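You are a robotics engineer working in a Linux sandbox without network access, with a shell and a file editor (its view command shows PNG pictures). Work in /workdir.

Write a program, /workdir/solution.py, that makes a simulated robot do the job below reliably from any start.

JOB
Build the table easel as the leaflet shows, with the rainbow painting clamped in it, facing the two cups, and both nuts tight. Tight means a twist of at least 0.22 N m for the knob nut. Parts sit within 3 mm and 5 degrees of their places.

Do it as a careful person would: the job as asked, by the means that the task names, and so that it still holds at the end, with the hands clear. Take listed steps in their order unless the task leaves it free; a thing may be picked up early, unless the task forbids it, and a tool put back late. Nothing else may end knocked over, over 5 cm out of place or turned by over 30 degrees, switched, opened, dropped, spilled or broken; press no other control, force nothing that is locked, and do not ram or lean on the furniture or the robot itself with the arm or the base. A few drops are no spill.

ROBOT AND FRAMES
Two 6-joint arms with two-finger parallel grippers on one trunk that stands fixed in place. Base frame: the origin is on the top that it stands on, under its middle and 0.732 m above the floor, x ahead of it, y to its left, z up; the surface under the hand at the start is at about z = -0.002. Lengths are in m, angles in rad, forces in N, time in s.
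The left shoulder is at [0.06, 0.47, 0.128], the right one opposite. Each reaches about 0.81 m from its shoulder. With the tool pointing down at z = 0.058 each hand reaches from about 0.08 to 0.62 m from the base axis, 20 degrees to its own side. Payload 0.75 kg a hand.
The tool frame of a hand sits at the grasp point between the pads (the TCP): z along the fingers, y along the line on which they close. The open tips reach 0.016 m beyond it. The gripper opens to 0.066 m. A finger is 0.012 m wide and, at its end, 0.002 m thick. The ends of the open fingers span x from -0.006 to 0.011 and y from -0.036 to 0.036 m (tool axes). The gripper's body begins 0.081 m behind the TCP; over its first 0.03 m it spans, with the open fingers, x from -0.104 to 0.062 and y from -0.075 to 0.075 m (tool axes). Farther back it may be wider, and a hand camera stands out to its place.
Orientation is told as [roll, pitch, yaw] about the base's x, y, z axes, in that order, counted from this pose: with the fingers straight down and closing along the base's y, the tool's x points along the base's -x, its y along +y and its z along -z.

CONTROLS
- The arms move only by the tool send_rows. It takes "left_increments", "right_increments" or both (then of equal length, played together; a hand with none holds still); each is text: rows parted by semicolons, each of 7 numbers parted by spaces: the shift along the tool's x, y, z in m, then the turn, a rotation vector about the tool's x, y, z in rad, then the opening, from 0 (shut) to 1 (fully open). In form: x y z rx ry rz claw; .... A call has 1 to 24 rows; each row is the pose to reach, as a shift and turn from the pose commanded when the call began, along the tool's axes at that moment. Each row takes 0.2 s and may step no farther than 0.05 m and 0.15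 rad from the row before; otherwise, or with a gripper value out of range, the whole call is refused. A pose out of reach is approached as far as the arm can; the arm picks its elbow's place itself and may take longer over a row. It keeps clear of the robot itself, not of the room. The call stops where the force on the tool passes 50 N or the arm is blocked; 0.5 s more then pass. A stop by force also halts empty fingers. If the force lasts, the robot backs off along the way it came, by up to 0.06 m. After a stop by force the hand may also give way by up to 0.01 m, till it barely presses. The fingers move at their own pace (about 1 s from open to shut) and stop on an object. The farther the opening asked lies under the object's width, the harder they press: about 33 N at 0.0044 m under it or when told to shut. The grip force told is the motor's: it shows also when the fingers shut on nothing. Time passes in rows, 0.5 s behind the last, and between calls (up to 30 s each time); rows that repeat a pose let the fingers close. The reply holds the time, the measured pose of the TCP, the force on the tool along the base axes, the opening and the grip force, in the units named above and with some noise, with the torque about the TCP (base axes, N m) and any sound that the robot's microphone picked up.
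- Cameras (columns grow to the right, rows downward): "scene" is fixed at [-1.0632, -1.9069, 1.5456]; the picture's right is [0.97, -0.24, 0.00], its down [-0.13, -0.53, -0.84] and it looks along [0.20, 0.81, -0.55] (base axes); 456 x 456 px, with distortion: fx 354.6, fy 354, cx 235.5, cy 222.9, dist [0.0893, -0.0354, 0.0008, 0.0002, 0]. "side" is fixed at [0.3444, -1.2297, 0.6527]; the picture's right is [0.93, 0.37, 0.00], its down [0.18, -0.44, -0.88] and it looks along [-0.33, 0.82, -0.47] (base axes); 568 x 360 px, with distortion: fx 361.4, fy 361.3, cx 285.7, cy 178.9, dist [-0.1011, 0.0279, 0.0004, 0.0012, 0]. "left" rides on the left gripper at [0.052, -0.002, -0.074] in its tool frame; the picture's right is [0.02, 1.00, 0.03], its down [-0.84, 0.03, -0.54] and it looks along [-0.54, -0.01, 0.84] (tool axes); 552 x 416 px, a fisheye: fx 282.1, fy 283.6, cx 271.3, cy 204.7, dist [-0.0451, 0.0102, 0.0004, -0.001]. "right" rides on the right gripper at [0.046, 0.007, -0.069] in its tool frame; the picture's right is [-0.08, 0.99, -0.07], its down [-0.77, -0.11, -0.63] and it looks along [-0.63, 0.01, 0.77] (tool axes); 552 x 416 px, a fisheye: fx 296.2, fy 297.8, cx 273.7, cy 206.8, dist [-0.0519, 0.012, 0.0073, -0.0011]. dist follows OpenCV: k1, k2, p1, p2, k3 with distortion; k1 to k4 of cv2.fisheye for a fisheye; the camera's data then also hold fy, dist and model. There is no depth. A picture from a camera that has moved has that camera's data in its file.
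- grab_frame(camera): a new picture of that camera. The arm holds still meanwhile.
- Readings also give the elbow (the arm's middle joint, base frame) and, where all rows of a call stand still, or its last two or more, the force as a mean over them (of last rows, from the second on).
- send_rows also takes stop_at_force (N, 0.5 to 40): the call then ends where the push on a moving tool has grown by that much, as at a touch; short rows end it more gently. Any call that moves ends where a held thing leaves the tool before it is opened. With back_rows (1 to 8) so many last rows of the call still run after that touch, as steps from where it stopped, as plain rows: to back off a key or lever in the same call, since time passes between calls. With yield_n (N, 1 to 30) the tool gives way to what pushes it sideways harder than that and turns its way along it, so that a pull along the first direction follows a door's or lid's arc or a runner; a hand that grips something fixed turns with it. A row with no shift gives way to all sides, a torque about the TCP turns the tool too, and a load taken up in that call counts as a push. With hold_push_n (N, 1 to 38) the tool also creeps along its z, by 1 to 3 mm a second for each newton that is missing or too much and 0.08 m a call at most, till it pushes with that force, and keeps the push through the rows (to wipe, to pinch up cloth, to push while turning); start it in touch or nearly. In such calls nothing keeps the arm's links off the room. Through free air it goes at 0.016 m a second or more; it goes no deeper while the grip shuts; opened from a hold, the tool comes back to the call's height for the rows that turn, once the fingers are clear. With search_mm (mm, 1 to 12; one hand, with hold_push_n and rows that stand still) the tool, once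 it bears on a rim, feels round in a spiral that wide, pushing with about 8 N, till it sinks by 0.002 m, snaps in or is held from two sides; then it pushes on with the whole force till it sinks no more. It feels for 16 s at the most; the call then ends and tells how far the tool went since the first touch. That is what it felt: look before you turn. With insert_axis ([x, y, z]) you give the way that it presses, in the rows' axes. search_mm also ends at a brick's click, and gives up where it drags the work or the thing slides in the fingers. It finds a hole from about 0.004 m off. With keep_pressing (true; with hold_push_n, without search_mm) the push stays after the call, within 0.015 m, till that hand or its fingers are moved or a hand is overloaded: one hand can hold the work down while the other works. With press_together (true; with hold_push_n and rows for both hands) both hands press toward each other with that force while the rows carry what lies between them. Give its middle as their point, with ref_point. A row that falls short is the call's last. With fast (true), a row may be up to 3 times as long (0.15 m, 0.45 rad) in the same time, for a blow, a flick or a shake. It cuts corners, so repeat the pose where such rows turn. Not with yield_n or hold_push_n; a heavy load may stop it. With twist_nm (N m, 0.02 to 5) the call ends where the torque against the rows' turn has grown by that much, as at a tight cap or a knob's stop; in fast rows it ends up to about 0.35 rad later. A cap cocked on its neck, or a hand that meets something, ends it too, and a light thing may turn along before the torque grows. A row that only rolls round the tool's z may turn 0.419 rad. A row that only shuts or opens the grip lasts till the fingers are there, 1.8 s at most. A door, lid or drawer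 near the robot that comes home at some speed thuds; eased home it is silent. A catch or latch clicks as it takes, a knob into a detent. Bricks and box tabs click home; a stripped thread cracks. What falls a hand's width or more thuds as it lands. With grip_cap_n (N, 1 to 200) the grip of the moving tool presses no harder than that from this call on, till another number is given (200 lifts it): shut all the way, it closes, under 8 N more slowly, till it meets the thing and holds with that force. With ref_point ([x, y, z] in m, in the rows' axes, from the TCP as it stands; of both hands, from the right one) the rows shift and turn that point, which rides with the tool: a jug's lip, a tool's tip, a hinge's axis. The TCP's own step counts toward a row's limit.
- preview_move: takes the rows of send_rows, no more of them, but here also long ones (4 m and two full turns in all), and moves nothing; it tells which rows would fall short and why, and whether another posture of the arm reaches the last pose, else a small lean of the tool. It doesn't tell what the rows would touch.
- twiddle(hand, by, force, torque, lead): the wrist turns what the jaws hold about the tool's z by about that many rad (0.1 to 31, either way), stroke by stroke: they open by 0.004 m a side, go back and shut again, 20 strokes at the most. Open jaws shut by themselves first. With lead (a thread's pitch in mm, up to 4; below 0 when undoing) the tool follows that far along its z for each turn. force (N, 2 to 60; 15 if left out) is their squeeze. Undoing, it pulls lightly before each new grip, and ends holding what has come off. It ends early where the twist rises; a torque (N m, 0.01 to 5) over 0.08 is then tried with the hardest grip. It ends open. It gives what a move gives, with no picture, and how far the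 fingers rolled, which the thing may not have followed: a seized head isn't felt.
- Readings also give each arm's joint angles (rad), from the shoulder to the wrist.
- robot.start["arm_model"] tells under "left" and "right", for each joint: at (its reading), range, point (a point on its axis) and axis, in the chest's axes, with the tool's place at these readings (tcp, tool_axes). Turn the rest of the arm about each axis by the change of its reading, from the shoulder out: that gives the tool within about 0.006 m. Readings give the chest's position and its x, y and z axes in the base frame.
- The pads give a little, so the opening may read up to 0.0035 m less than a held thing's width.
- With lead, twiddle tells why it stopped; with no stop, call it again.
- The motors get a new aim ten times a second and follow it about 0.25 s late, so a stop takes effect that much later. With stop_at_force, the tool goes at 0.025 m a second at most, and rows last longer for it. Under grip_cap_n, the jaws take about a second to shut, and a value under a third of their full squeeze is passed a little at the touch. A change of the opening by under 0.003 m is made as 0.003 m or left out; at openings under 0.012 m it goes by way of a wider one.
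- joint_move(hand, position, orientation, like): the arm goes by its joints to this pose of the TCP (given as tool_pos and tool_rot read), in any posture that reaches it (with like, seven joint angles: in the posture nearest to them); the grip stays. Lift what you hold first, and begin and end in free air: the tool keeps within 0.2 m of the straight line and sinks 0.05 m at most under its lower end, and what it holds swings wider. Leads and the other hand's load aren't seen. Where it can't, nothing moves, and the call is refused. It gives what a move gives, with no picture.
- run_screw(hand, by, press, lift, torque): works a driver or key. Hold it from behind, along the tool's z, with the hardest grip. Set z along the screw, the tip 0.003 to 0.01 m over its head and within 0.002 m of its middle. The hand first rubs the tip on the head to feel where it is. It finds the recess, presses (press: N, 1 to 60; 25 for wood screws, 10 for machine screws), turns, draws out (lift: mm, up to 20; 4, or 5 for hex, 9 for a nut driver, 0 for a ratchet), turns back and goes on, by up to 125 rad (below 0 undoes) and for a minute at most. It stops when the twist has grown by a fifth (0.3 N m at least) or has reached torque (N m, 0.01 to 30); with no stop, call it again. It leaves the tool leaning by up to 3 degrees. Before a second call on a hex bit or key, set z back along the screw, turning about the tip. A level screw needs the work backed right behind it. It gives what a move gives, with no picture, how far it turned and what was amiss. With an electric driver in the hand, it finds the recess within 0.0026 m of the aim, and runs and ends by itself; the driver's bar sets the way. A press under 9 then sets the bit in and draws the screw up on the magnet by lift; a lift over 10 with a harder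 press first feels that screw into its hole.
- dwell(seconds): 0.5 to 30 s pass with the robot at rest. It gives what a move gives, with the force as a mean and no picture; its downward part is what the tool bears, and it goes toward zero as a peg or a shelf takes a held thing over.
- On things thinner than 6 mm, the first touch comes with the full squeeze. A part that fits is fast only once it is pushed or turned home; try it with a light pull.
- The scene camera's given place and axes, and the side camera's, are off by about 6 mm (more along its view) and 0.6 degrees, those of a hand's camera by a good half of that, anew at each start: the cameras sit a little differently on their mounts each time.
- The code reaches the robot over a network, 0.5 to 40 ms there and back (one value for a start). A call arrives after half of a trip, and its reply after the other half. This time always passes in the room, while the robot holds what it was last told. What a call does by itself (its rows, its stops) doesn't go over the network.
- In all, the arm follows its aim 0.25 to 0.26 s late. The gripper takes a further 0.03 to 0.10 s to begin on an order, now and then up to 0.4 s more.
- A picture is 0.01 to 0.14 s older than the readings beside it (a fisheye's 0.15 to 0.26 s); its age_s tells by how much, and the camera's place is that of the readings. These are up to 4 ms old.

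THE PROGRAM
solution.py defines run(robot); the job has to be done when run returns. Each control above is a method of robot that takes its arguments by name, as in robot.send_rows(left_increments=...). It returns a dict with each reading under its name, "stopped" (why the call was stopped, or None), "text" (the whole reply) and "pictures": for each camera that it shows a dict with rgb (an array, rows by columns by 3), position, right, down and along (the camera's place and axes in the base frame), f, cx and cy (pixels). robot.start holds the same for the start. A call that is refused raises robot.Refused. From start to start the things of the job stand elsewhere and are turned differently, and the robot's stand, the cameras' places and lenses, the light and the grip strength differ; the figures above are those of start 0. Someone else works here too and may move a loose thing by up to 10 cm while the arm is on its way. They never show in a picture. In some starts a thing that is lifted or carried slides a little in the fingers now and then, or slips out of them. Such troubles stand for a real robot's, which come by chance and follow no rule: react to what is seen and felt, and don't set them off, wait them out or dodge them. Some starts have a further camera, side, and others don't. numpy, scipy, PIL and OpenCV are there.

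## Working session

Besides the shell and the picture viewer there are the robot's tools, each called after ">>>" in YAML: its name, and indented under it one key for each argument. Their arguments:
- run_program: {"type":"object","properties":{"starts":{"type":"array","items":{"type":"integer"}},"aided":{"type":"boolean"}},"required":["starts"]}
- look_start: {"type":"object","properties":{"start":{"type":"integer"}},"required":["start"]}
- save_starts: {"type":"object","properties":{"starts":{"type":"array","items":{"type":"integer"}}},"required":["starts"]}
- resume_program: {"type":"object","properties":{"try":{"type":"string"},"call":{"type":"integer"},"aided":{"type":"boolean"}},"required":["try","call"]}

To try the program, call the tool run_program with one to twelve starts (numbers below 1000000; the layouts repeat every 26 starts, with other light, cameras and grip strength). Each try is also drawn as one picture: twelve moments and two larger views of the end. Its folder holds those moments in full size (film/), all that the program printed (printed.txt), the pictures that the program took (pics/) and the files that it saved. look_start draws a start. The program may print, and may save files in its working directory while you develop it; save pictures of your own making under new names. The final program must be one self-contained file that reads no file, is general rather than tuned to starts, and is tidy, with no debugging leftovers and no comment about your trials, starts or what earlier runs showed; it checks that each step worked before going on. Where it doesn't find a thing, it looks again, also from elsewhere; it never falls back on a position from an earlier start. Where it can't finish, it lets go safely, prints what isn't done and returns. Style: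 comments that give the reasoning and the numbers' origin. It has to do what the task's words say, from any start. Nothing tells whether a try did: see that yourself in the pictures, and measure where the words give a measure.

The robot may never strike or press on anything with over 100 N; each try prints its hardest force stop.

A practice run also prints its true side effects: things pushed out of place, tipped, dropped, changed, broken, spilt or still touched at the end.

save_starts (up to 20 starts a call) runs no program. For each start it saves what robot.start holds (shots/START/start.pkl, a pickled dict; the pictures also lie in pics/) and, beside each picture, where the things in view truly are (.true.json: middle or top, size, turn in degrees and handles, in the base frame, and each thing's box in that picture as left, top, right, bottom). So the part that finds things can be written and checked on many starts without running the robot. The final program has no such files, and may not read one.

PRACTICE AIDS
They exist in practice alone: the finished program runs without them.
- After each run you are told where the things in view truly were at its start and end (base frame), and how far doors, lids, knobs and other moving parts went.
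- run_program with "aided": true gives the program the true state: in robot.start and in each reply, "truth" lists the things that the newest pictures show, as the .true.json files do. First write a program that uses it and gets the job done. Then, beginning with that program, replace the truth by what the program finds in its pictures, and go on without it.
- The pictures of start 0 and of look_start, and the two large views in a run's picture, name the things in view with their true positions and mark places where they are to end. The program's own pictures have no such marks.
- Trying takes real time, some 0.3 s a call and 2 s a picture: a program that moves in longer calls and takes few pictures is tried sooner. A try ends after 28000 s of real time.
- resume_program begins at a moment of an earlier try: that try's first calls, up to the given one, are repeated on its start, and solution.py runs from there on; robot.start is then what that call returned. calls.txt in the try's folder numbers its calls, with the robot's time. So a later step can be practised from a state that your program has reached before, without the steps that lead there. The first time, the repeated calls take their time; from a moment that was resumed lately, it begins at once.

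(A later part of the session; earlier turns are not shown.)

```bash
cd /workdir; cat src/h_arm.py src/i_space.py; awk '{print $3}' tmp/mem.txt | sort -n | tail -2
```

```text
# ----------------------------------------------------------------------------
# Driving an arm
# ----------------------------------------------------------------------------

class Trouble(Exception):
    """A step didn't go as meant."""


OPEN = 66 * MM
# How far each joint comes to rest short of its command, in rad: by friction, and by weight
# (a steady part, and a part per m of lever). Fitted to readings against commands.
FRICTION = np.array([5.5, 9, 8.3, 3, 2.5, 7]) / 1000
DROOP = np.array([[0, -10.5, 16, 0, -2, 0], [0, 63, -13, 117, 102, 0]]) / 1000
STIFFNESS = np.array([55, 260, 230, 80, 40, 10])      # N m a rad, by the same fit


class Arm(ArmModel):
    """All poses and postures given to an Arm are true ones; it works out what to tell the motors."""

    def __init__(self, robot, belief, side):
        super().__init__(belief, robot.start, side)
        self.robot, self.other, self.load, self.opening = robot, None, None, OPEN
        self.lead = np.zeros(6)      # how far each joint's command is ahead of it, to overcome its friction
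        self.release = None       # while the fingers are at a part: the opening that frees them
        self.lose_aim()

    def order(self, q):
        return q - self.error(q) - DROOP[0] - DROOP[1] * self.levers(q) + self.lead + self.trim

    @property
    def sent(self):
        """Where the tool would be if nothing held it back."""
        return self.root @ self.kin.forward(self.wish)

    def lose_aim(self):
        """Rows count from the last commanded pose, which isn't told: after a stop it is about the measured one."""
        self.wish, self.trim = self.posture, np.zeros(6)
        self.aim, self.aim_known = self.kin.forward(self.q), False

    def regain_aim(self):
        if not self.aim_known:
            self.lose_aim()
            self.aim = self.kin.forward(self.order(self.wish))
            self.call("joint_move", hand=self.side, position=self.aim[:3, 3].tolist(), orientation=to_rpy(self.aim),
                      like=self.kin.to_reading(self.order(self.wish)))
            self.aim_known = True

    def call(self, control, **arguments):
        try:
            reply = getattr(self.robot, control)(**arguments)
        except self.robot.Refused as refusal:
            raise Trouble(f"{control} was refused: {refusal}") from None
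        stopped = reply["stopped"] or "out of reach" * ("out of reach" in reply["text"])
        for arm in (self, self.other):
            arm.q = arm.kin.from_reading(reply[arm.side + "_joint angles"])
            arm.width = reply[arm.side + "_width"]
            if stopped and (arm is self or arm.side + "_increments" in arguments):
                arm.lose_aim()
        if self.load and self.width < 2 * MM:
            part, self.load = self.load, None
            part.fall()
            raise Trouble(f"the {part.name} slipped out of the {self.side} hand")
        if stopped and not ("twist_nm" in arguments and ("torque grew" in stopped or "left the tool" in stopped)):
            raise Trouble(f"the {self.side} arm was stopped: {stopped}")
        return reply

    def head_for(self, q, force=0 * Z):
        """The pose to command next, for the arm to get to q and for its tips to press with that force."""
        self.lead, self.wish = np.clip(self.lead + 3 * (q - self.wish), -FRICTION, FRICTION), q
        torques = np.r_[force, np.cross(apply(self.kin.forward(q), TIP), force)] @ self.kin.joint_twists(q)
        return self.kin.forward(self.order(q) + torques / STIFFNESS)

    def pressing(self, path, forces):
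        """Rows along a path of tool poses, with a force for each. They have to be sent next."""
        aims = [self.head_for(q, force) for q, force in zip(self.postures(np.array(path))[0], forces)]
        rows, self.aim = self.rows(aims, self.opening), aims[-1]
        return rows

    def play(self, postures, **options):
        """One row for each posture, or more where a step would be too long for a row."""
        aims = [self.aim]
        for q in postures:
            last, aim = aims[-1], self.head_for(q)
            n = 1 + int(max(norm(gap(last, aim)[:3]) / 0.049, norm(gap(last, aim)[3:]) / 0.148))
            aims += [between(last, aim, (i + 1) / n) for i in range(n)]
        for some in np.array_split(aims[1:], math.ceil(len(aims[1:]) / 21)):
            rows, self.aim = self.rows(some, self.opening), some[-1]
            self.call("send_rows", **rows, **options)

    def rows(self, aims, opening):
        rows, turned = [], np.zeros(3)
        for T in inv(self.aim) @ aims:
            # Past a half turn, the rotation vector has to go on growing instead of flipping.
            turned = min(rotvec(T), rotvec(T) - 2 * math.pi * unit(rotvec(T)), key=lambda vector: norm(vector - turned))
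            rows.append(" ".join(f"{value:.6f}" for value in (*T[:3, 3], *turned, opening / OPEN)))
        return {self.side + "_increments": "; ".join(rows)}

    def allowed(self, q, opening):
        """Will the robot let the hand come here, with 4 mm to spare toward its own foot?"""
        T = self.kin.forward(q - self.error(q))
        if not -0.085 < self.kin.elbow_room(T) < 0:
            return self.kin.elbow_room(T) >= 0
        way = list(self.kin.forward(np.linspace(self.q, q, 9)[1:-1]))
        way += [T, moved(T, 4 * MM * unit(self.kin.shoulder * [1, 1, 0] - T[:3, 3]))]
        short_rows = self.robot.preview_move(**self.rows(way, opening))["text"]
        return f" {len(way)} (row" not in short_rows

    def follow(self, postures, pace=1.0):
        """Through these postures, easing in and out; a pace of 1 is 0.2 m or 0.65 rad a second."""
        ends = [self.wish, *postures]
        path = np.vstack([np.linspace(a, b, 2 + int(norm(b - a) / 0.01)) for a, b in zip(ends, ends[1:])])
        T = self.kin.forward(path)
        turns = Rotation.from_matrix(T[1:, :3, :3] @ T[:-1, :3, :3].transpose(0, 2, 1)).magnitude()
        shifts = np.linalg.norm(np.diff(T[:, :3, 3], axis=0), axis=1)
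        rows = np.r_[0, np.cumsum(np.maximum(shifts / 0.04, turns / 0.13))]
        count = np.arange(int(rows[-1] / pace) + 3)
        share = np.cumsum(np.minimum(np.minimum(count, count[::-1]) + 1, 3))
        picked = np.array([np.interp(share / share[-1] * rows[-1], rows, joint) for joint in path.T]).T
        # The last row is repeated so that the arm is at rest for a picture, which is 0.26 s old.
        self.play([*picked, picked[-1]])

    def line(self, start, end):
        steps = np.linspace(0, 1, 2 + int(norm(gap(start, end)[:3]) / 0.01 + norm(gap(start, end)[3:]) / 0.1))
        return self.postures(np.array([between(start, end, t) for t in steps]))

    def straight(self, T, pace=0.3):
        postures, margin = self.line(self.sent, T)
        if margin.min() < -0.03 or abs(np.diff(postures, axis=0)).max() > 1:
            raise Trouble(f"the {self.side} arm can't reach that far")
        self.follow(postures, pace)

    def grip(self, opening, **options):
        self.opening = min(opening, OPEN)
        self.play([self.wish] * 2, **options)

    def shut(self, force=200):
        self.grip(0, grip_cap_n=force)

    def roll(self, angle, **options):
        """Turn the last joint alone; such rows may be 0.419 rad long."""
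        aims = [self.aim @ turn(a * Z) for a in np.linspace(0, angle, 2 + int(abs(angle) / 0.4))[1:]]
        rows, self.aim, self.wish = self.rows(aims, self.opening), aims[-1], self.wish + angle * np.eye(6)[5]
        return self.call("send_rows", **rows, **options)

    def touches_load(self):
        pads = [[point + side * self.width / 2 * Y for point in (PAD, TIP)] for side in (-1, 1)]
        return self.load.body.distance(apply(self.T, np.array(pads))).min(1).max() < 6 * MM

    def miss(self, T, points, way):
        """How far points of the tool are from where T would put them: across a direction, and along it."""
        off = apply(T, points) - apply(self.T, points)
        return np.linalg.norm(off - np.outer(off @ way, way), axis=1).max(), abs(off @ way).max()

    def settle(self, T, way, points, within):
        """Come to rest at T, arriving along a direction, with these points of the tool that near their line.

        Small corrections vanish in the joints' friction. So the same short approach is repeated, in which
        every joint moves, and its end is corrected by what the last one missed.
        """
        for attempt in range(10):
            q, margin = self.postures(T)
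            if margin < -0.03 or norm(gap(self.T, T)[:3]) > 70 * MM or norm(gap(self.T, T)[3:]) > 25 * DEG:
                raise Trouble(f"the {self.side} hand's goal has moved too far")
            for distance in np.array([15, 20, 26, 34]) * MM:
                back = self.postures(moved(T, -distance * way))[0] - q
                back = np.copysign(np.maximum(abs(back), 0.012 + 2 * FRICTION), back)
                back = np.clip(back, self.kin.low + 0.02 - self.order(q), self.kin.high - 0.02 - self.order(q))
                if min((apply(T, points) - apply(self.root @ self.kin.forward(q + back), points)) @ way) > 10 * MM:
                    break
            self.play([(self.wish + q + back) / 2] + [q + back * share for share in (1, 1, 0.55, 0.25, 0.08, 0, 0)])
            across, along = self.miss(T, points, way)
            if across < within * (1 + 0.1 * attempt) and along < 2 * MM:
                break
            self.trim = self.trim + (q - self.posture) * max(0.5, 0.9 ** (1 + 2 * attempt))
            if gap(T, self.root @ self.kin.forward(q + self.trim))[:3] @ way > 10 * MM:
                self.trim = np.zeros(6)
                self.play([q + back] * 2)
                raise Trouble(f"something is in the {self.side} hand's way")
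        LOG("settle", attempt + 1, round(across * 1e3, 1), round(along * 1e3, 1))

    def glide(self, start, way, distance, step, push=5 * MM):
        """Go on along the line from start, correcting sideways after each step. Tells how far along it got.

        The arm is a spring of about 1.5 N a mm. It is blocked where its command leads by push and the last
        5 mm of that have hardly moved it: friction alone makes it trail, but not stand.
        """
        sent, trace = gap(start, self.sent)[:3] @ way, []
        while True:
            gone = gap(start, self.T)[:3] @ way
            trace.append((sent, gone))
            stands = sent - trace[0][0] > 3.5 * MM and gone - np.interp(sent - 5 * MM, *zip(*trace)) < 1.5 * MM
            if gone > distance - 0.6 * MM or sent - gone > (push if stands else push + 5 * MM):
                return gone
            self.trim = self.trim + 0.5 * (self.postures(moved(start, way * gone))[0] - self.posture)
            more = np.clip(distance - gone, 1.5 * MM, step if sent - gone < 3 * MM else 2 * MM)
            rows = sent + more * np.linspace(0, 1, 2 + int(more / (3 * MM)))[1:]
            self.play(self.postures(np.array([moved(start, way * row) for row in rows]))[0])
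            sent += more
            LOG("  glide", round(sent * 1e3, 1), (gap(start, self.T) * 1e3).round(1), DEV['reply'][self.side + '_contact_force'], level=2)

    def picture(self):
        data = self.robot.grab_frame(camera=self.side)["pictures"][self.side]
        centres, radii = self.other.balls(self.other.posture, self.other.width)
        return Picture(data, self, (centres[0], radii)).locate()

    def above(self, inward, reach=0.25, height=0.29, tilt=0, roll=0):
        """A posture with the hand high and pointing down, turned so many degrees toward the other arm."""
        R = rot(-np.sign(self.kin.shoulder[1]) * inward * DEG * Z)
        place = self.kin.shoulder * [1, 1, 0] + R @ [reach, 0, height]
        return self.kin.solve(pose(R @ rot(-tilt * DEG * Y) @ TOOL_DOWN @ rot(roll * DEG * Z), place))[0]


# ----------------------------------------------------------------------------
# Keeping clear of things
# ----------------------------------------------------------------------------

# The robot's own fixed parts, measured in the pictures (mm).
ARM_PLATE = Shape([box((-115, 105), 105, (0, 3)), rod(0, [(0, 103), (9, 103)], sides=12)], step=1)
ARM_COLUMN = Shape([rod(0, [(0, 80), (165, 70)], sides=12)], step=1)
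MAST = Shape([rod(0, [(0, 58), (135, 45)], sides=12), rod((-10, 0, 0), [(135, 35), (900, 35)], sides=12),
              box((-600, -20), 60, (0, 900))], step=1)      # the robot lets no hand pass behind it
BOARD_TOP = 20 * MM       # the boards and stands that the parts come on are no higher


class Space:
    """What one arm has to keep clear of, as things stand now."""

    FAR = 0.04       # greater distances aren't worked out

    def __init__(self, arm, ground, but=(), other_arm=True):
        self.arm, self.ground = arm, ground
        self.bodies = arm.belief.bodies(but=[arm.load, *but])
        self.other = arm.other.balls(arm.other.posture, arm.other.width) if other_arm else None
        self.load = np.zeros((0, 3))
        if arm.load and arm.load not in but:
            self.load = apply(arm.load.value, arm.load.shape.sparse * arm.belief.size)

    def clearance(self, postures, width=None, reaching_in=False):
        """The least gap for each posture. Fingers that reach in for a part may come down beside or over its board."""
        centres, radii = self.arm.balls(postures, self.arm.width if width is None else width)
        T = self.arm.root @ self.arm.kin.forward(np.atleast_2d(postures))
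        centres = np.concatenate([self.load @ T[:, :3, :3].transpose(0, 2, 1) + T[:, None, :3, 3], centres], 1)
        radii = np.r_[np.zeros(len(self.load)), radii]
        small = len(self.load) + 2 * len(FINGER_BALLS)
        radii[small:] += 3 * MM       # the hand's body and the links are known less well than the fingers
        gaps = np.hypot(np.maximum(centres[..., 2] - BOARD_TOP, 0),
                        self.ground.chart.read(self.ground.clutter, centres))
        if reaching_in:
            gaps[:, :small] = 1
        gaps = np.minimum(gaps, centres[..., 2])
        for body in self.bodies:
            local = body.local(centres)
            near = np.maximum(body.shape.low - local, local - body.shape.high).max(2) < radii + self.FAR
            if body.shape is ARM_COLUMN:
                near[:, -8:] = False       # the upper arm is joined to it
            if near.any():
                gaps[near] = np.minimum(gaps[near], body.shape.distance(local[near]) * body.size)
        if self.other:
            apart = cdist(centres.reshape(-1, 3), self.other[0][0]) - self.other[1] - 10 * MM
            gaps = np.minimum(gaps, apart.min(1).reshape(gaps.shape))
        gaps = np.minimum((gaps - radii).min(1), self.FAR)
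        return gaps if reaching_in else np.minimum(gaps, 20 * MM + self.arm.kin.elbow_room(T) / 6)

    def path(self, start, end, margin, random):
        """Postures that lead from start to end, or None: two trees of clear moves are grown till they meet."""
        at_ends = self.clearance([start, end]) - 1 * MM

        def toward(a, b):
            """The farthest posture to which the straight way from a to b is clear."""
            postures = np.linspace(a, b, 2 + int(travel(a, b) / 0.008))
            # Near ends that are tight, the margin may build up gradually.
            need = np.minimum(at_ends[0] + 0.1 * travel(start, postures), at_ends[1] + 0.1 * travel(end, postures))
            for k in range(0, len(postures), 30):
                blocked = self.clearance(postures[k:k + 30]) < np.minimum(need[k:k + 30], margin)
                if blocked.any():
                    return postures[int(0.8 * (k + blocked.argmax()))]
            return b

        if toward(start, end) is end:
            return [end]
        # The trees grow toward postures above the straight way, and toward any near its ends.
        n, kin = 400, self.arm.kin
        raised = kin.forward(start + np.clip(random.uniform(-0.5, 1.5, (n, 1)), 0, 1) * (end - start))
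        inward = unit((kin.shoulder - raised[:, :3, 3]) * [1, 1, 0])
        raised[:, :3, 3] += random.uniform(0, 0.3, (n, 1)) * Z + random.uniform(0, 0.2, (n, 1)) * inward
        near = kin.forward(random.choice([start, end], n)
                           + random.normal(size=(n, 6)) * random.uniform(0.03, 0.5, (n, 1)))
        goals, reach = kin.solve(np.stack([raised, near], 1).reshape(-1, 4, 4), self.arm.offset.value)
        trees = [[[start]], [[end]]]      # each branch is the whole way from its root
        for i, goal in enumerate(goals[reach > 0.05]):
            ways = [None, None]
            for side in (i % 2, 1 - i % 2):
                branch = trees[side][travel(np.array([way[-1] for way in trees[side]]), goal).argmin()]
                goal = toward(branch[-1], goal)
                ways[side] = branch + [goal]
                if travel(branch[-1], goal) < 0.015:
                    break
                trees[side].append(ways[side])
            if all(ways) and ways[0][-1] is ways[1][-1]:
                corners, direct = ways[0] + ways[1][-2::-1], [0]
                while direct[-1] < len(corners) - 1:
                    ahead = range(len(corners) - 1, direct[-1] + 1, -1)
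                    shortcuts = (k for k in ahead if toward(corners[direct[-1]], corners[k]) is corners[k])
                    direct.append(next(shortcuts, direct[-1] + 1))
                return [corners[k] for k in direct[1:]]
        return None

    def viewpoints(self, points, distance, random, elevation=(25, 85), unlike=(), side=np.zeros(3)):
        """Postures from which the hand's camera sees these points, best first.

        unlike lists eyes to differ from, and side is a direction to look from.
        """
        arm, target, n = self.arm, points.mean(0), 4000
        up, round_ = random.uniform(*elevation, n) * DEG, random.uniform(-math.pi, math.pi, n)
        back = np.c_[np.cos(up) * np.cos(round_), np.cos(up) * np.sin(round_), np.sin(up)]
        far = distance * random.uniform(1, 1.6, n)
        right = unit(np.cross(back, random.normal(size=(n, 3))))
        camera = np.tile(np.eye(4), (n, 1, 1))
        camera[:, :3] = np.stack([right, np.cross(right, back), -back, target + far[:, None] * back], 2)
        # The fingers fill the picture's middle; the open view lies 17 degrees off it.
        postures, margin = arm.postures(camera @ turn(-17 * DEG * X) @ inv(arm.mount))
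        cost = far / distance + 0.5 * travel(arm.posture, postures) - 3 * back @ side
        for eye in unlike:
            cost += (back @ unit(eye - target)) ** 4
        k = np.flatnonzero(margin > 0.08)
        k = k[np.argsort(cost[k])[:500]]
        k = k[self.clearance(postures[k], OPEN) > 20 * MM][:40] if len(k) else k
        for i in k:
            eye = camera[i, :3, 3]
            rays, depth = unit(points - eye), np.linalg.norm(points - eye, axis=1)
            seen = cast(self.bodies, eye, rays)[0] > depth - 4 * MM
            if self.other:
                to = self.other[0][0] - eye
                along = np.clip(rays @ to.T, 0, depth[:, None])
                seen &= (np.linalg.norm(to - along[..., None] * rays[:, None], axis=2) > self.other[1] + 2 * MM).all(1)
            cost[i] -= 4 * seen.mean()
        return postures[k[np.argsort(cost[k])]]


def travel(a, b):
    """Roughly how far the hand's parts go between two postures: each joint's turn times its lever in m."""
    return np.linalg.norm((b - a) * [0.5, 0.5, 0.4, 0.2, 0.25, 0.13], axis=-1)
3164
3199
```

View /workdir/runs/063_start216/film.png

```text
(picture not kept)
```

```bash
cd /workdir; wc -l runs/063_start216/calls.txt; ls runs/063_start216/pics | grep png | wc -l; cut -c1-150 runs/063_start216/calls.txt | tail -90
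```

```text
961 runs/063_start216/calls.txt
75
872 470.6 s send_rows
873 475.9 s send_rows
874 476.8 s send_rows
875 478.7 s send_rows
876 479.6 s send_rows
877 481.6 s send_rows
878 485.2 s send_rows
879 488.7 s send_rows
880 490.8 s send_rows
881 492.5 s send_rows
882 492.5 s grab_frame
883 496.5 s send_rows
884 496.5 s grab_frame
885 501.2 s send_rows
886 501.2 s grab_frame
887 505.3 s send_rows
888 508.2 s send_rows
889 508.2 s grab_frame
890 514.2 s send_rows
891 514.2 s grab_frame
892 517.3 s send_rows
893 517.3 s grab_frame
894 521.7 s send_rows
895 521.7 s grab_frame
896 525.6 s send_rows
897 528.7 s send_rows
898 528.7 s grab_frame
899 532.0 s send_rows
900 532.0 s grab_frame
901 536.5 s send_rows
902 541.1 s send_rows
903 545.4 s send_rows
904 545.4 s grab_frame
905 545.6 s grab_frame
906 546.9 s send_rows
907 548.0 s send_rows
908 549.2 s send_rows
909 550.3 s send_rows
910 551.4 s send_rows
911 553.3 s send_rows
912 553.3 s grab_frame
913 557.6 s send_rows
914 561.3 s send_rows
915 565.0 s send_rows
916 565.0 s grab_frame
917 567.5 s send_rows
918 568.4 s send_rows
919 569.3 s send_rows
920 573.9 s send_rows
921 577.2 s send_rows
922 578.1 s send_rows
923 579.2 s joint_move
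924 581.8 s send_rows
925 582.7 s send_rows
926 583.8 s joint_move
927 586.5 s send_rows
928 587.4 s send_rows
929 588.5 s joint_move
930 590.0 s send_rows
931 591.0 s send_rows
932 592.1 s joint_move
933 593.0 s send_rows
934 593.9 s send_rows
935 595.0 s joint_move
936 596.0 s send_rows
937 596.9 s send_rows
938 598.0 s joint_move
939 599.2 s send_rows
940 600.1 s send_rows
941 601.4 s send_rows
942 602.4 s joint_move
943 603.4 s send_rows
944 604.3 s send_rows
945 605.4 s joint_move
946 606.3 s send_rows
947 607.2 s send_rows
948 608.3 s joint_move
949 609.3 s send_rows
950 610.2 s send_rows
951 611.3 s joint_move
952 612.2 s send_rows
953 613.2 s send_rows
954 614.2 s joint_move
955 615.2 s send_rows
956 616.1 s send_rows
957 617.2 s joint_move
958 618.1 s send_rows
959 619.0 s send_rows
960 620.2 s joint_move
961 621.1 s send_rows
```

```bash
cd /workdir; ls runs/063_start216/pics | grep png | tail -16; cat > tmp/m1.py <<'E'
import cv2,glob,numpy as np,sys
fs=sorted(glob.glob('/workdir/runs/063_start216/pics/*.png'))[-9:]
ims=[]
for f in fs:
    im=cv2.imread(f); im=cv2.rotate(im,cv2.ROTATE_180); im=cv2.resize(im,(552,416)); cv2.putText(im,f.split('/')[-1],(5,20),0,0.6,(0,0,255),2); ims.append(im)
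cv2.imwrite('/workdir/tmp/a.png',np.vstack([np.hstack(ims[i:i+3]) for i in range(0,9,3)]))
E
python3 tmp/m1.py; cat src/l_hand.py
```

```text
883_right.png
894_left.png
898_left.png
917_left.png
919_left.png
921_left.png
924_left.png
927_left.png
929_left.png
931_left.png
934_left.png
936_left.png
941_left.png
942_left.png
949_left.png
953_left.png


# ----------------------------------------------------------------------------
# Taking, setting down and fitting parts
# ----------------------------------------------------------------------------

IN_HAND = ((0.7, 0.7), (5, 8), (8, 30))      # mm and degrees by which a held part may have slid
SWING = 7 * DEG      # near things, the hand turns no farther than this without a new plan
HANG = 7 * MM      # how far over the table the painting hangs when it is stood up
Push = namedtuple("Push", "cost arm hold point face balls radii")


def touches(point, headings, leans, rolls):
    """Poses of the tool with the shut tips at a point, and the hand leaning by so many degrees toward each heading."""
    return np.array([pose(rot((a + math.pi / 2) * Z) @ rot(lean * DEG * X) @ TOOL_DOWN, point) @ roll @ shift(*-TIP)
                     for a in headings for lean in leans for roll in ring(rolls)])


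class Fitter(Bench):
    setbacks = 0       # how often the step in hand has failed

    def handling(self, part, *custom):
        """After a setback the costs are shaken up, so that the same thing isn't tried again and again."""
        handling = Handling(part, self.arms, self.ground, *custom)
        handling.holding += self.random.uniform(0, 0.5 * min(self.setbacks, 4), handling.holding.shape)
        return handling

    def reach(self, arm, part, hold, opening, out, beyond=0.0, push=4 * MM):
        """Bring the tool to a pose on a part, looking twice more on the way in. Tells how far short it stopped."""
        if arm.other.release is None:
            self.park(arm.other)
        arm.grip(opening)
        self.go(arm, arm.postures(moved(part.T @ hold, STANDOFF * out))[0])
        for _ in range(2):
            picture = arm.picture()
            self.review(picture, but=[part])
            quality = self.track(picture, part, AT_REST[:1 if part.seat else 2])
            if quality is not None and quality < 0.4 and not part.seat:
                raise Trouble(f"the {part.name} is no longer where it was")
            start = moved(part.T @ hold, STANDOFF * out)
            if max(arm.miss(start, [PAD], out)) > 2 * MM:
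                arm.settle(start, -out, [PAD], 1 * MM)
        arm.release = opening
        return STANDOFF - arm.glide(start, -out, STANDOFF + beyond, 8 * MM, push)

    def pinch(self, part, arm, grasp):
        size = self.belief.size
        hold = part.kind.grasps(size)[grasp]
        LOG("take", arm.side, part.name, part.kind.pads[grasp][:3, 3] * 1e3, hold[:3, 2], hold[:3, 0])
        short = self.reach(arm, part, hold, part.kind.openings(size)[grasp], withdrawal(part.T @ hold),
                           push=(8 if part is self.base else 4) * MM)
        if short > 2 * MM:
            arm.wish = arm.posture      # a finger has come down on a board
        if short < 7 * MM:      # the tips still reach the point to be held
            arm.shut()
        LOG("gone", gap(part.T @ hold, arm.T) * 1e3, "width", round(arm.width * 1e3, 1))
        # The pads give by up to 3.5 mm.
        if not -4.5 * MM < arm.width - part.kind.widths[grasp] * size < 1 * MM:
            raise Trouble(f"the fingers didn't close on the {part.name}")

    def take(self, part, arm, grasp):
        """Pinch a part and count it as the hand's load. Closing centres it between the pads and squares it to them."""
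        self.pinch(part, arm, grasp)
        pad = scaled(part.kind.pads[grasp], self.belief.size)
        actual = pad @ small(gap(np.eye(4), inv(part.T @ pad) @ arm.T @ shift(*PAD)) * [1, 0, 1, 0, 1, 0])
        part.put(arm.T @ shift(*PAD) @ inv(actual), spread((1.5, 0.3, 1.5), (1.5, 2, 1), actual), arm)
        arm.load = part

    def pick_up(self, handling, costs):
        """Lift a part off the table by the cheapest grasp. Tells the arm."""
        arm, grasp = handling.best(costs)
        try:
            self.take(handling.part, arm, grasp)
        except Trouble:
            handling.part.tumbled = True      # it may lie otherwise than it seemed
            raise
        arm.straight(moved(arm.T, 1.5 * STANDOFF * Z))
        self.check_hold(arm)
        arm.load.tries = 0
        return arm

    def check_hold(self, arm, picture=None):
        """See how the load sits in the fingers. Only the hand's own camera can follow a long slide."""
        picture = picture or arm.picture()
        self.review(picture, but=[arm.load])
        if picture.arm is arm:
            self.track(picture, arm.load, IN_HAND)
        elif (self.track(picture, arm.load, IN_HAND[:2]) or 0) < 0.5:
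            self.check_hold(arm)

    def let_go(self, arm):
        """Open the hand and draw it back."""
        opening, arm.load, arm.release = arm.release, None, None
        arm.wish = arm.posture      # take the push off first, or the hand would spring forward
        arm.grip(opening)
        arm.straight(moved(arm.T, STANDOFF * withdrawal(arm.T)), 0.2)

    def set_down(self, arm, T):
        part = arm.load
        self.go(arm, arm.postures(moved(T, 1.5 * STANDOFF * Z) @ inv(part.value))[0])
        self.check_hold(arm)
        start = moved(T, 10 * MM * Z) @ inv(part.value)
        if norm(gap(arm.T, start)[3:]) > SWING:
            raise Trouble(f"the {part.name} has turned in the fingers")
        arm.settle(start, -Z, [PAD], 2 * MM)
        arm.glide(start, -Z, 11 * MM, 4 * MM, push=3 * MM)
        Rest(part.shape, T[2, :3]).put(part, T, 3, 3)
        self.let_go(arm)

    def put_aside(self, arm):
        """Set down what the hand holds, however it holds it."""
        self.park(arm.other)
        # The fingertips may stand out beyond it by now. Then they touch the table first, and it drops that little.
        holds = arm.load.kind.alike @ inv(arm.load.value) @ shift(z=-3 * MM * self.setbacks)
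        handling = self.handling(arm.load, holds, arm.release)
        handling.holding[:] = [[0 if hand is arm else np.inf] for hand in self.arms]
        spot, costs = handling.stopover(self.random)
        self.set_down(handling.best(costs)[0], spot)

    def ways_out(self, part):
        """Slides toward more room and easier reach (0.35 m from a shoulder), best first: the ends of two legs."""
        def outside(cells):
            return (sides[:, :2] @ cells.T + sides[:, 2:]).max(0)

        body, ground, slides = part.body, self.ground, Chart([], (-0.25,) * 2, (0.25,) * 2, 5 * MM)
        sides = ConvexHull(body.world(part.shape.corners)[:, :2]).equations
        # Rather nudge the kit than the leaflet.
        spared = ground.gaps(ground.clutter + 15 * MM, self.belief.fixed) - 15 * MM
        away = outside(ground.chart.grid.reshape(-1, 2)).reshape(spared.shape)
        spared[away < 10 * MM] = 1      # its own shadow shows as clutter
        taken = ground.chart.grid[(ground.gaps(spared, self.belief.bodies(but=[part])) <= 0) & (away < 0.3)]
        gaps = np.array([[outside(taken - by).min(initial=0.03) for by in row] for row in slides.grid])
        bend, end = self.random.normal(0, 0.05, (50000, 2)), self.random.uniform(-0.22, 0.22, (50000, 2))
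        gaps = slides.read(gaps, np.r_[np.linspace(0, bend, 15), np.linspace(bend, end, 25)])
        # How far something reaches into the part's track, 1 being its middle. Up to 0.6, it is only nudged aside.
        into = gaps / outside(body.middle[None, :2])
        nudge, shove = [np.maximum(into.max(0) - np.maximum(into[0], least), 0) for least in (-0.1, 0.6)]
        out = cdist(body.middle[:2] + end, [arm.kin.shoulder[:2] for arm in self.arms])
        out = out.max(1) if part.needs_both_hands else out.min(1)
        length = np.hypot(*bend.T) + np.hypot(*(end - bend).T)
        order = np.argsort(0.15 * nudge + shove - 2 * gaps[-1] + abs(out - 0.35) + 0.3 * length
                           + (np.hypot(*end.T) < 40 * MM))
        while len(order):
            yield np.c_[[bend[order[0]], end[order[0]]], [0, 0]]
            order = order[np.hypot(*(end[order] - end[order[0]]).T) > 25 * MM]

    def drag(self, part):
        """Slide a part that no hand can take where it lies, under the shut fingertips."""
        body, ways = part.body, list(self.ways_out(part))[:40]
        level = Rest(part.shape, np.sign(part.T[2, 1]) * Y)
        yaw = heading(part.T[:3, :3] @ level.R[0])
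        ends = [level.at(body.middle[:2] + legs[1, :2], yaw, self.belief.size) for legs in ways]
        useful = (legs for legs, T in zip(ways, ends)
                  if not part.needs_both_hands or len(self.ways_to_raise(part, T)) > 20)
        legs = next(useful, ways[0])
        plumb = body.middle * [1, 1, 0] + np.outer(np.arange(0, 0.2, 0.5 * MM), Z)
        top = plumb[body.distance(plumb) < 0][-1]
        tools = inv(part.T) @ touches(top + 8 * MM * Z, np.arange(12) * math.pi / 6, (10, 28, 42, 52), 4)
        handling = self.handling(part, tools)
        costs = handling.at([moved(part.T, by) for by in (0 * Z, *legs)], [0 * Z]).max(0) + handling.slant([part.T])[0]
        arm, k = handling.best(costs + handling.holding)
        LOG("drag", arm.side, part.name, legs.ravel() * 1e3, (part.T @ tools[k])[:3, 2])
        self.reach(arm, part, tools[k], 0.0, Z, 14 * MM)
        part.put(moved(part.T, legs[-1]), spread(6, 10))
        part.tumbled = True
        for T in [moved(arm.sent, by) for by in legs]:
            arm.straight(T, 0.2)
        self.let_go(arm)

    def ways_to_push(self, part, poses, face, point):
        """The cheapest ways to keep the shut tips on a point of a part's face while it goes through these poses."""
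        T, askew = poses[0], np.array([-42, -28, -12, 12, 28, 42]) * DEG      # askew, only a corner of the tips touches
        before = point + 7 * MM * face
        path = np.array([apply(T, before + STANDOFF * face)] + [apply(stage, before) for stage in poses[::2]])
        tools = touches(path[1], heading(T[:3, :3] @ face) + askew, (37, 41, 45, 49), 4)
        tools = np.array([shift(*by) @ tools for by in path - path[1]])
        first, last = self.handling(part, inv(T) @ tools[1]), self.handling(part, inv(poses[-1]) @ tools[-1])
        costs = first.at([moved(T, by) for by in path - path[1]], [0 * Z]).max(0) + first.holding + last.holding
        # With their edge level, the tips touch where they are aimed.
        costs += np.repeat(askew ** 2, 16) + abs(tools[1, :, 2, 0])
        costs += 2 * (self.ground.chart.read(self.ground.clutter, path[:2]) < 5 * MM).mean()
        costs[np.array([arm.kin.elbow_room(tools[0]) < 0 for arm in self.arms])] = np.inf
        return [Push(costs[a, k], arm, first.grasps[k], point, face, *arm.balls(arm.postures(tools[:, k])[0], 0))
                for a, arm in enumerate(self.arms) for k in np.argsort(costs[a])[:12] if np.isfinite(costs[a, k])]

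    def ways_to_raise(self, part, T):
        """The ways to tip a painting that lies at T onto an edge, best first: its poses, and the two hands' pushes."""
        half, up = PAINTING.high * self.belief.size, np.sign(T[2, 1]) * Y
        ways = []
        for end in (X, -X, Z, -Z) if T[2, :3] @ up > math.cos(8 * DEG) else ():
            pivot, side = shift(*-half * (end + up)), np.cross(end, up)
            poses = np.array([moved(T @ pivot @ turn(t * math.pi / 2 * side) @ inv(pivot), t * HANG * Z)
                              for t in np.linspace(0, 1, 13)])
            swept = np.array([Body(PAINTING, stage, self.belief.size).world(PAINTING.sparse) for stage in poses[4:]])
            if min(body.distance(swept).min() for body in self.belief.bodies(but=[part])) < 4 * MM:
                continue
            sides = [self.ways_to_push(part, poses, face, half * (face + end) - 14 * MM * end)
                     for face in (side, -side)]
            for one, two in itertools.product(*sides):
                apart = ((cdist(a, b) - one.radii[:, None] - two.radii).min() for a, b in zip(one.balls, two.balls))
                if one.arm is not two.arm and min(apart) > 8 * MM:
                    ways.append((poses, one, two))
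        return sorted(ways, key=lambda way: way[1].cost + way[2].cost)

    def stand_up(self, part, poses, *pushes):
        """Stand a lying painting on an edge. It is wider than a hand opens, so both lift it between their shut tips.

        Held near one end, it swings down. As the squeeze fades it comes to hang plumb, and then slides to the table.
        """
        def squeeze(stages, forces):
            rows = {}
            for _, arm, _, point, face, *_ in pushes:
                path = [moved(arm.sent, apply(T, point + 2.5 * MM * face) - apply(arm.sent, TIP)) for T in stages]
                rows.update(arm.pressing(path, -np.outer(forces, part.T[:3, :3] @ face)))
            arm.call("send_rows", **rows)
            LOG("  tip", *[(gap(push.arm.sent, push.arm.T)[:3] * 1e3).round() for push in pushes], TR('paint'))

        poses = inv(part.T) @ poses
        for push in pushes:
            LOG("stand up", push.arm.side, push.face, (part.T @ push.hold)[:3, 2:].T.ravel())
            self.reach(push.arm, part, push.hold, 0.0, part.T[:3, :3] @ push.face, 4.5 * MM)
        lying, *rising, hanging = part.T @ poses
        part.put(moved(hanging, -HANG * Z), spread(6, 6))
        part.tumbled = True
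        squeeze([lying] * 4 + rising + [hanging], [1.5, 3] + [4] * (len(rising) + 3))      # N: some times its weight
        for _ in range(2):
            for arm in self.arms:      # make up for the arms' sag
                arm.trim = arm.trim + arm.postures(moved(arm.T, 0.8 * gap(arm.T, arm.sent)[2] * Z))[0] - arm.posture
            squeeze([hanging] * 2, [4] * 2)
        squeeze([hanging] * 24, np.linspace(4, -4, 24))
        for arm in self.arms:
            self.let_go(arm)

    def rearrange(self, part):
        """Do something about a part that no hand can take as it lies."""
        ways = self.ways_to_raise(part, part.T) if part.needs_both_hands else []
        if ways:
            self.stand_up(part, *ways[0])
        else:
            self.drag(part)

    def fetch(self, seats):
        """Take up the part, with the grasp, that suits one of these seats best. Tells the arm and the seat."""
        kind = seats[0].kind
        loose = [part for part in self.parts if part.kind is kind and not part.seat]
        if not any(part.known for part in loose):
            self.search(loose[0])
        # Of two alike parts, the one farther in goes first, and to the seat that is farther from the other one.
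        known = sorted((part for part in loose if part.known), key=lambda part: abs(part.T[1, 3]))
        part = known[self.setbacks // 2 % len(known)]
        seat = max(seats, key=lambda seat: sum(norm(gap(seat.T, other.T)[:3]) for other in known if other is not part))
        for _ in range(6):
            self.inspect(part)
            handling = self.handling(part)
            here = handling.on_table(part.T) + handling.holding
            finish = handling.in_seat(seat).min(0)
            spot, by_table = handling.stopover(self.random, here, finish)
            LOG("fetch", part.name, "direct", (here + finish).min(), "by table", by_table.min(), "here", here.min(), "finish", finish.min())
            part.tries += 1
            if part.tries % 5 == 0 and part.body.world(part.shape.corners)[:, 2].min() < 3 * MM:
                self.drag(part)      # something unseen is in the way there
            elif (here + finish).min() < by_table.min():
                return self.pick_up(handling, here + finish), seat
            elif np.isfinite(by_table.min()) or not np.isfinite(finish.min()):
                self.set_down(self.pick_up(handling, by_table), spot)
            else:
                self.rearrange(part)
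        raise Trouble(f"no grasp of the {part.name} suits its place")

    def doubt(self, part, seat):
        """How unsure it is, across the way in, where a held part's guides are against what they are to meet."""
        across, doubts = np.eye(3) - np.outer(seat.way, seat.way), []
        for point, host in zip(seat.guides(seat.before(seat.depth)), [host.part for host in seat.hosts] or [self.base]):
            A = across @ twists(shift(*-point))[:3] @ (part.jacobian() - host.jacobian())
            doubts.append(math.sqrt(np.trace(A @ self.belief.cov @ A.T)))
        return max(doubts)

    def watch(self, arm, seat, eyes):
        """Have the other hand look at the held part and its seat together: then the arms' errors drop out."""
        mouth = seat.guides(seat.before(seat.depth))
        points = (mouth[:, None] + 14 * MM * np.vstack([np.eye(3), -np.eye(3)])).reshape(-1, 3)
        distance = 0.11 + norm(mouth[-1] - mouth[0]) / 3
        picture = self.view(points, distance, elevation=(5, 70), unlike=eyes[-2:]) or arm.picture()
        eyes.append(picture.eye)
        self.check_hold(arm, picture)

    def carry(self, arm, seat):
        """Bring the held part before its seat, in that one of its alike poses which suits the arm best."""
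        part, space = arm.load, Space(arm, self.ground, but=[arm.load], other_arm=False)
        stages = np.array([seat.before(back) for back in np.linspace(0, seat.depth + STANDOFF, 6)])
        postures, margin = arm.postures(stages[:, None] @ part.kind.alike @ inv(part.value))
        # The balls that stand for the hand are up to 2 mm stouter than it is.
        gaps = np.min([space.clearance(stage, arm.release, reaching_in=True) for stage in postures], 0) + 2 * MM
        costs = strain(margin.min(0) + 0.03) + np.where(gaps > 0, 2 * MM / (abs(gaps) + 0.2 * MM), np.inf)
        if not np.isfinite(costs.min()):
            raise Trouble(f"as it is held now, the {part.name} can't be put in")
        part.relabel(inv(part.kind.alike[costs.argmin()]))
        self.go(arm, postures[-1, costs.argmin()])

    def check_face(self, arm):
        """Some parts show only from the front which way up they are. So the other hand has a look from there."""
        part, front = arm.load, -arm.load.T[:3, 1]
        picture = self.close_up(part, (-5, 20), side=front) or self.close_up(part, (20, 50), side=front)
        if not picture:
            raise Trouble(f"no hand finds a place to look at the {part.name}'s front from")
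        quality = self.track(picture, part, IN_HAND) or 0
        part.turn_over()
        flipped = self.track(picture, part, IN_HAND) or 0
        LOG("face", part.name, round(quality, 2), round(flipped, 2), unit(part.body.local(picture.eye)))
        if flipped > quality + 0.05:
            raise Trouble(f"the {part.name} is upside down")
        part.turn_over()

    def fit(self, arm, seat):
        """Carry the held part to its seat and put it in."""
        self.carry(arm, seat)
        part = arm.load
        try:
            self.insert(arm, seat)
        except Trouble:
            if part.tumbled:      # it has slipped out right there, so it may have fallen in
                seat.receive(part)
                seat.expect(0)
            raise

    def insert(self, arm, seat):
        """Put the held part into its seat. Where it meets an edge on the way, back off and look again."""
        def tool(back, aside=0.0):
            return moved(seat.before(back), aside * self.base.T[:3, 1]) @ inv(part.value)

        part, eyes, run_up = arm.load, [], 5 * MM
        if part.name in ("painting", "clamp bar"):
            self.check_face(arm)
        for _ in range(6):
            self.check_hold(arm)
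            for look in range(5):
                guides = seat.guides(part.value)
                across, along = arm.miss(tool(seat.depth + run_up), guides, seat.way)
                LOG("insert miss", round(across * 1e3, 1), round(along * 1e3, 1), "doubt", round(self.doubt(part, seat) * 1e3, 2))
                if self.base.missed:
                    self.inspect(self.base)
                    across = np.inf
                if across > 15 * MM or norm(gap(arm.T, tool(seat.depth))[3:]) > SWING:
                    self.park(arm.other)
                    self.carry(arm, seat)
                    guides = seat.guides(part.value)
                if across > 0.7 * MM or along > 3 * MM:
                    arm.settle(tool(seat.depth + run_up), seat.way, guides, (0.5 if look else 1.5) * MM)
                if look and across < 3 * MM and self.doubt(part, seat) < (0.4 + 0.15 * look) * MM:
                    break
                self.watch(arm, seat, eyes)
            for end, aside in seat.narrows * self.belief.size:
                gone = arm.glide(tool(seat.depth, aside), seat.way, end, 3 * MM, push=6 * MM)
                LOG("entered", round(gone * 1e3, 1), "of", round(end * 1e3, 1))
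                if gone < end - 1 * MM:
                    break
            else:
                seat.receive(part)
                arm.glide(tool(0, seat.aft), seat.way, 1 * MM, 8 * MM)
                LOG("short", np.array(seat.offset()) * 1e3)
                return self.leave(arm)
            LOG("blocked at", gap(seat.before(seat.depth), part.T) * 1e3, DEV['reply'][arm.side + '_contact_force'], arm.other.picture() and '')
            arm.straight(tool(seat.depth + run_up), 0.1)
            self.unsettle()
        raise Trouble(f"the {part.name} doesn't go in")

    def leave(self, arm):
        """Let go of a part that has gone in."""
        arm.load.seat.expect(max(arm.load.seat.offset()[0], 0))
        self.unsettle()
        self.let_go(arm)

    def press(self, seat):
        """With the shut fingertips, push a peg home, or the painting along its groove to the middle."""
        part, off = seat.part, (inv(seat.part.T) @ seat.T)[:3, 3]
        if part.name == "peg":
            way, point, far = Z, PEG.low * Z, off[2] + 2.5 * MM      # that much more as the upright yields
        else:
            way = np.sign(off[0]) * X
            point, far = PAINTING.low * way, abs(off[0]) - 1.7 * MM      # leaning, the tips touch that much early
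        face = pose(frame(way, Y), point * self.belief.size - 3 * MM * way)
        tools = np.array([face @ turn(a * Z) @ turn(lean * DEG * X) @ roll @ shift(*-TIP)
                          for a in np.arange(16) * math.pi / 8 for lean in (20, 35, 50) for roll in ring(2)])
        handling, way = self.handling(part, tools), part.T[:3, :3] @ way
        arm, k = handling.best(handling.at([part.T], [-STANDOFF * way])[0] + handling.holding)
        LOG("press", part.name, arm.side, tools[k][:3, 2], round(far * 1e3, 1))
        self.reach(arm, part, tools[k], 0.0, -way, 3 * MM + far, push=7 * MM)
        arm.straight(moved(arm.T, -6 * MM * way), 0.1)
        self.let_go(arm)
        seat.expect(0)
        self.unsettle()
```

View /workdir/tmp/a.png

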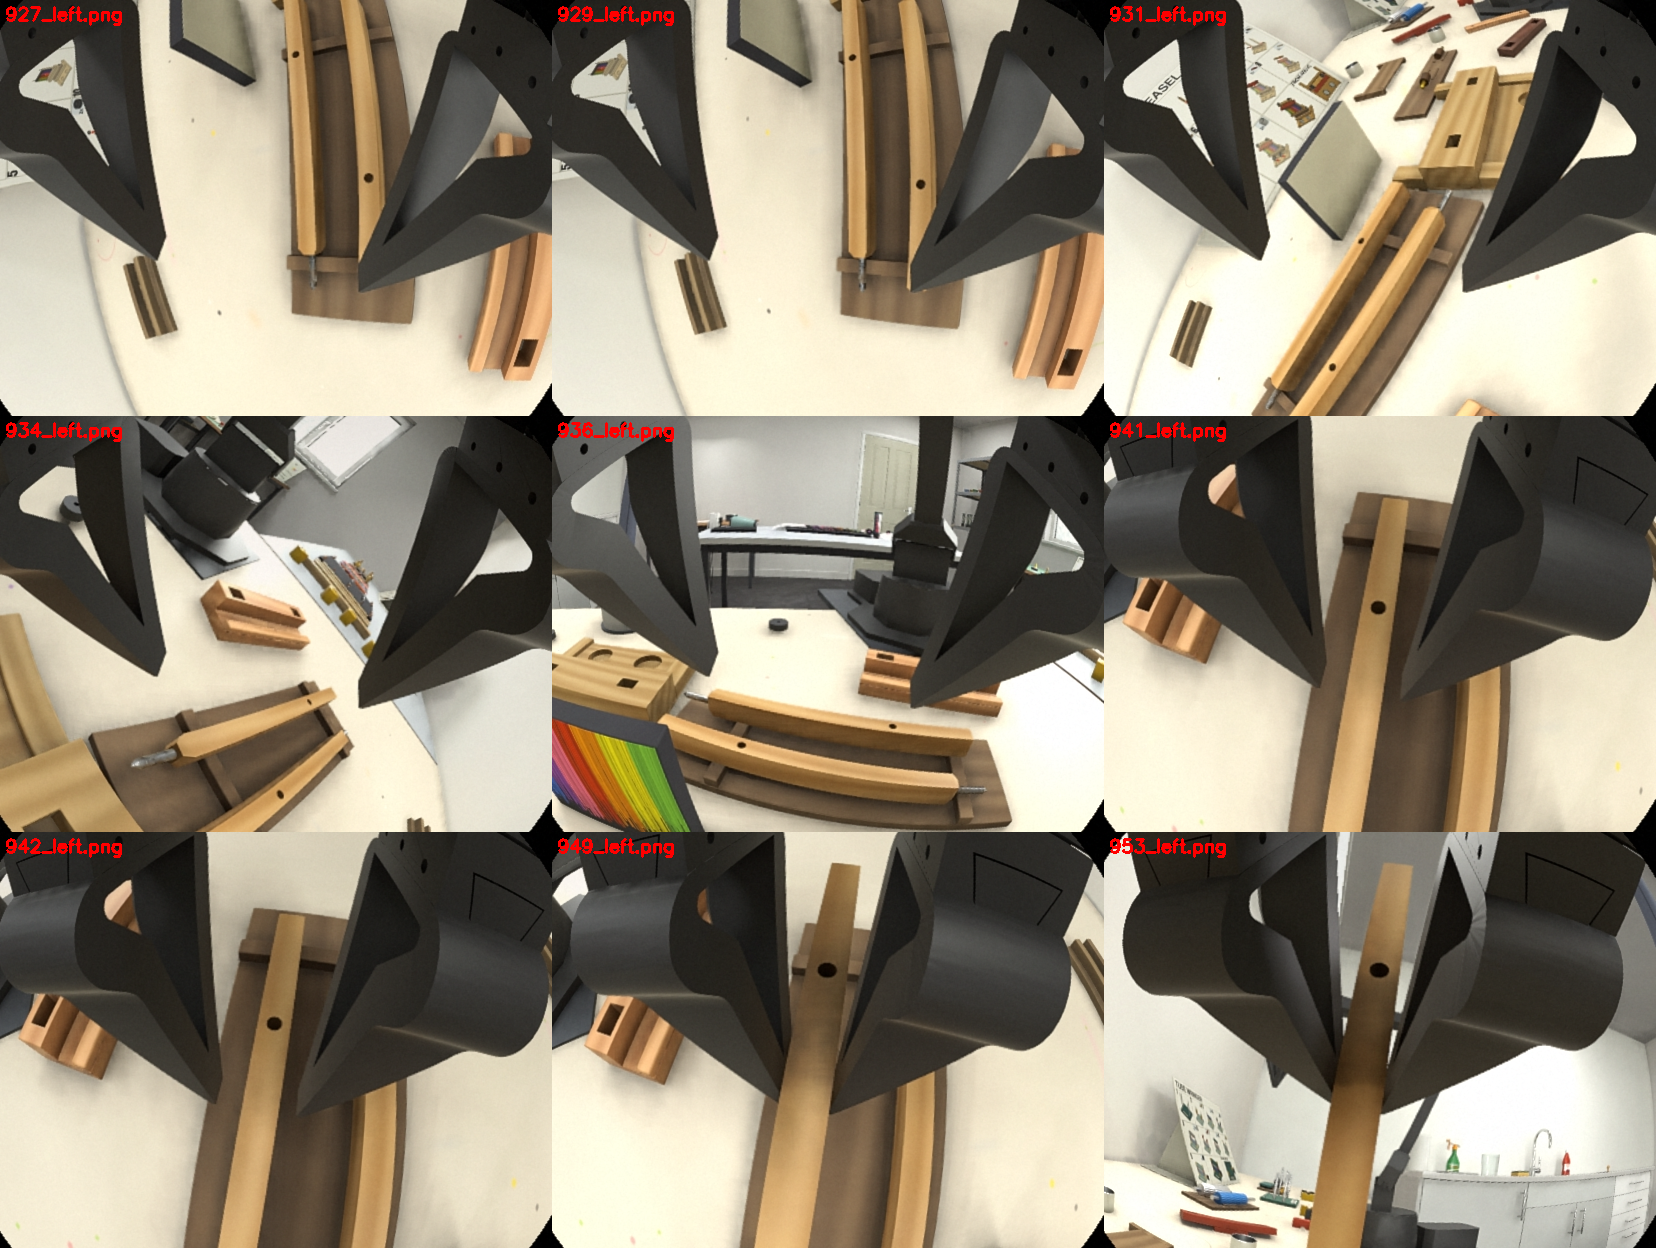

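```bash
cd /workdir; cat runs/063_start216/pics/953_left.json; cat > solution.py <<'E'
def run(robot):
    print(robot.start["text"])
    for c in ("left", "right", "scene"):
        r = robot.grab_frame(camera=c)
        print(c, [(t) for t in r.get("truth", []) if "upright" in str(t) or "easel base" in str(t)])
E
```

```text
{"position": [0.2392, 0.0553, 0.1548], "right": [0.9618, -0.2304, -0.1474], "down": [0.2298, 0.3886, 0.8923], "along": [-0.1482, -0.8922, 0.4268], "f": 308.8, "cx": 280.8, "cy": 201.0, "fy": 310.3, "dist": [-0.0421, 0.002, -0.0023, -0.0002], "model": "fisheye", "age_s": 0.229}
```

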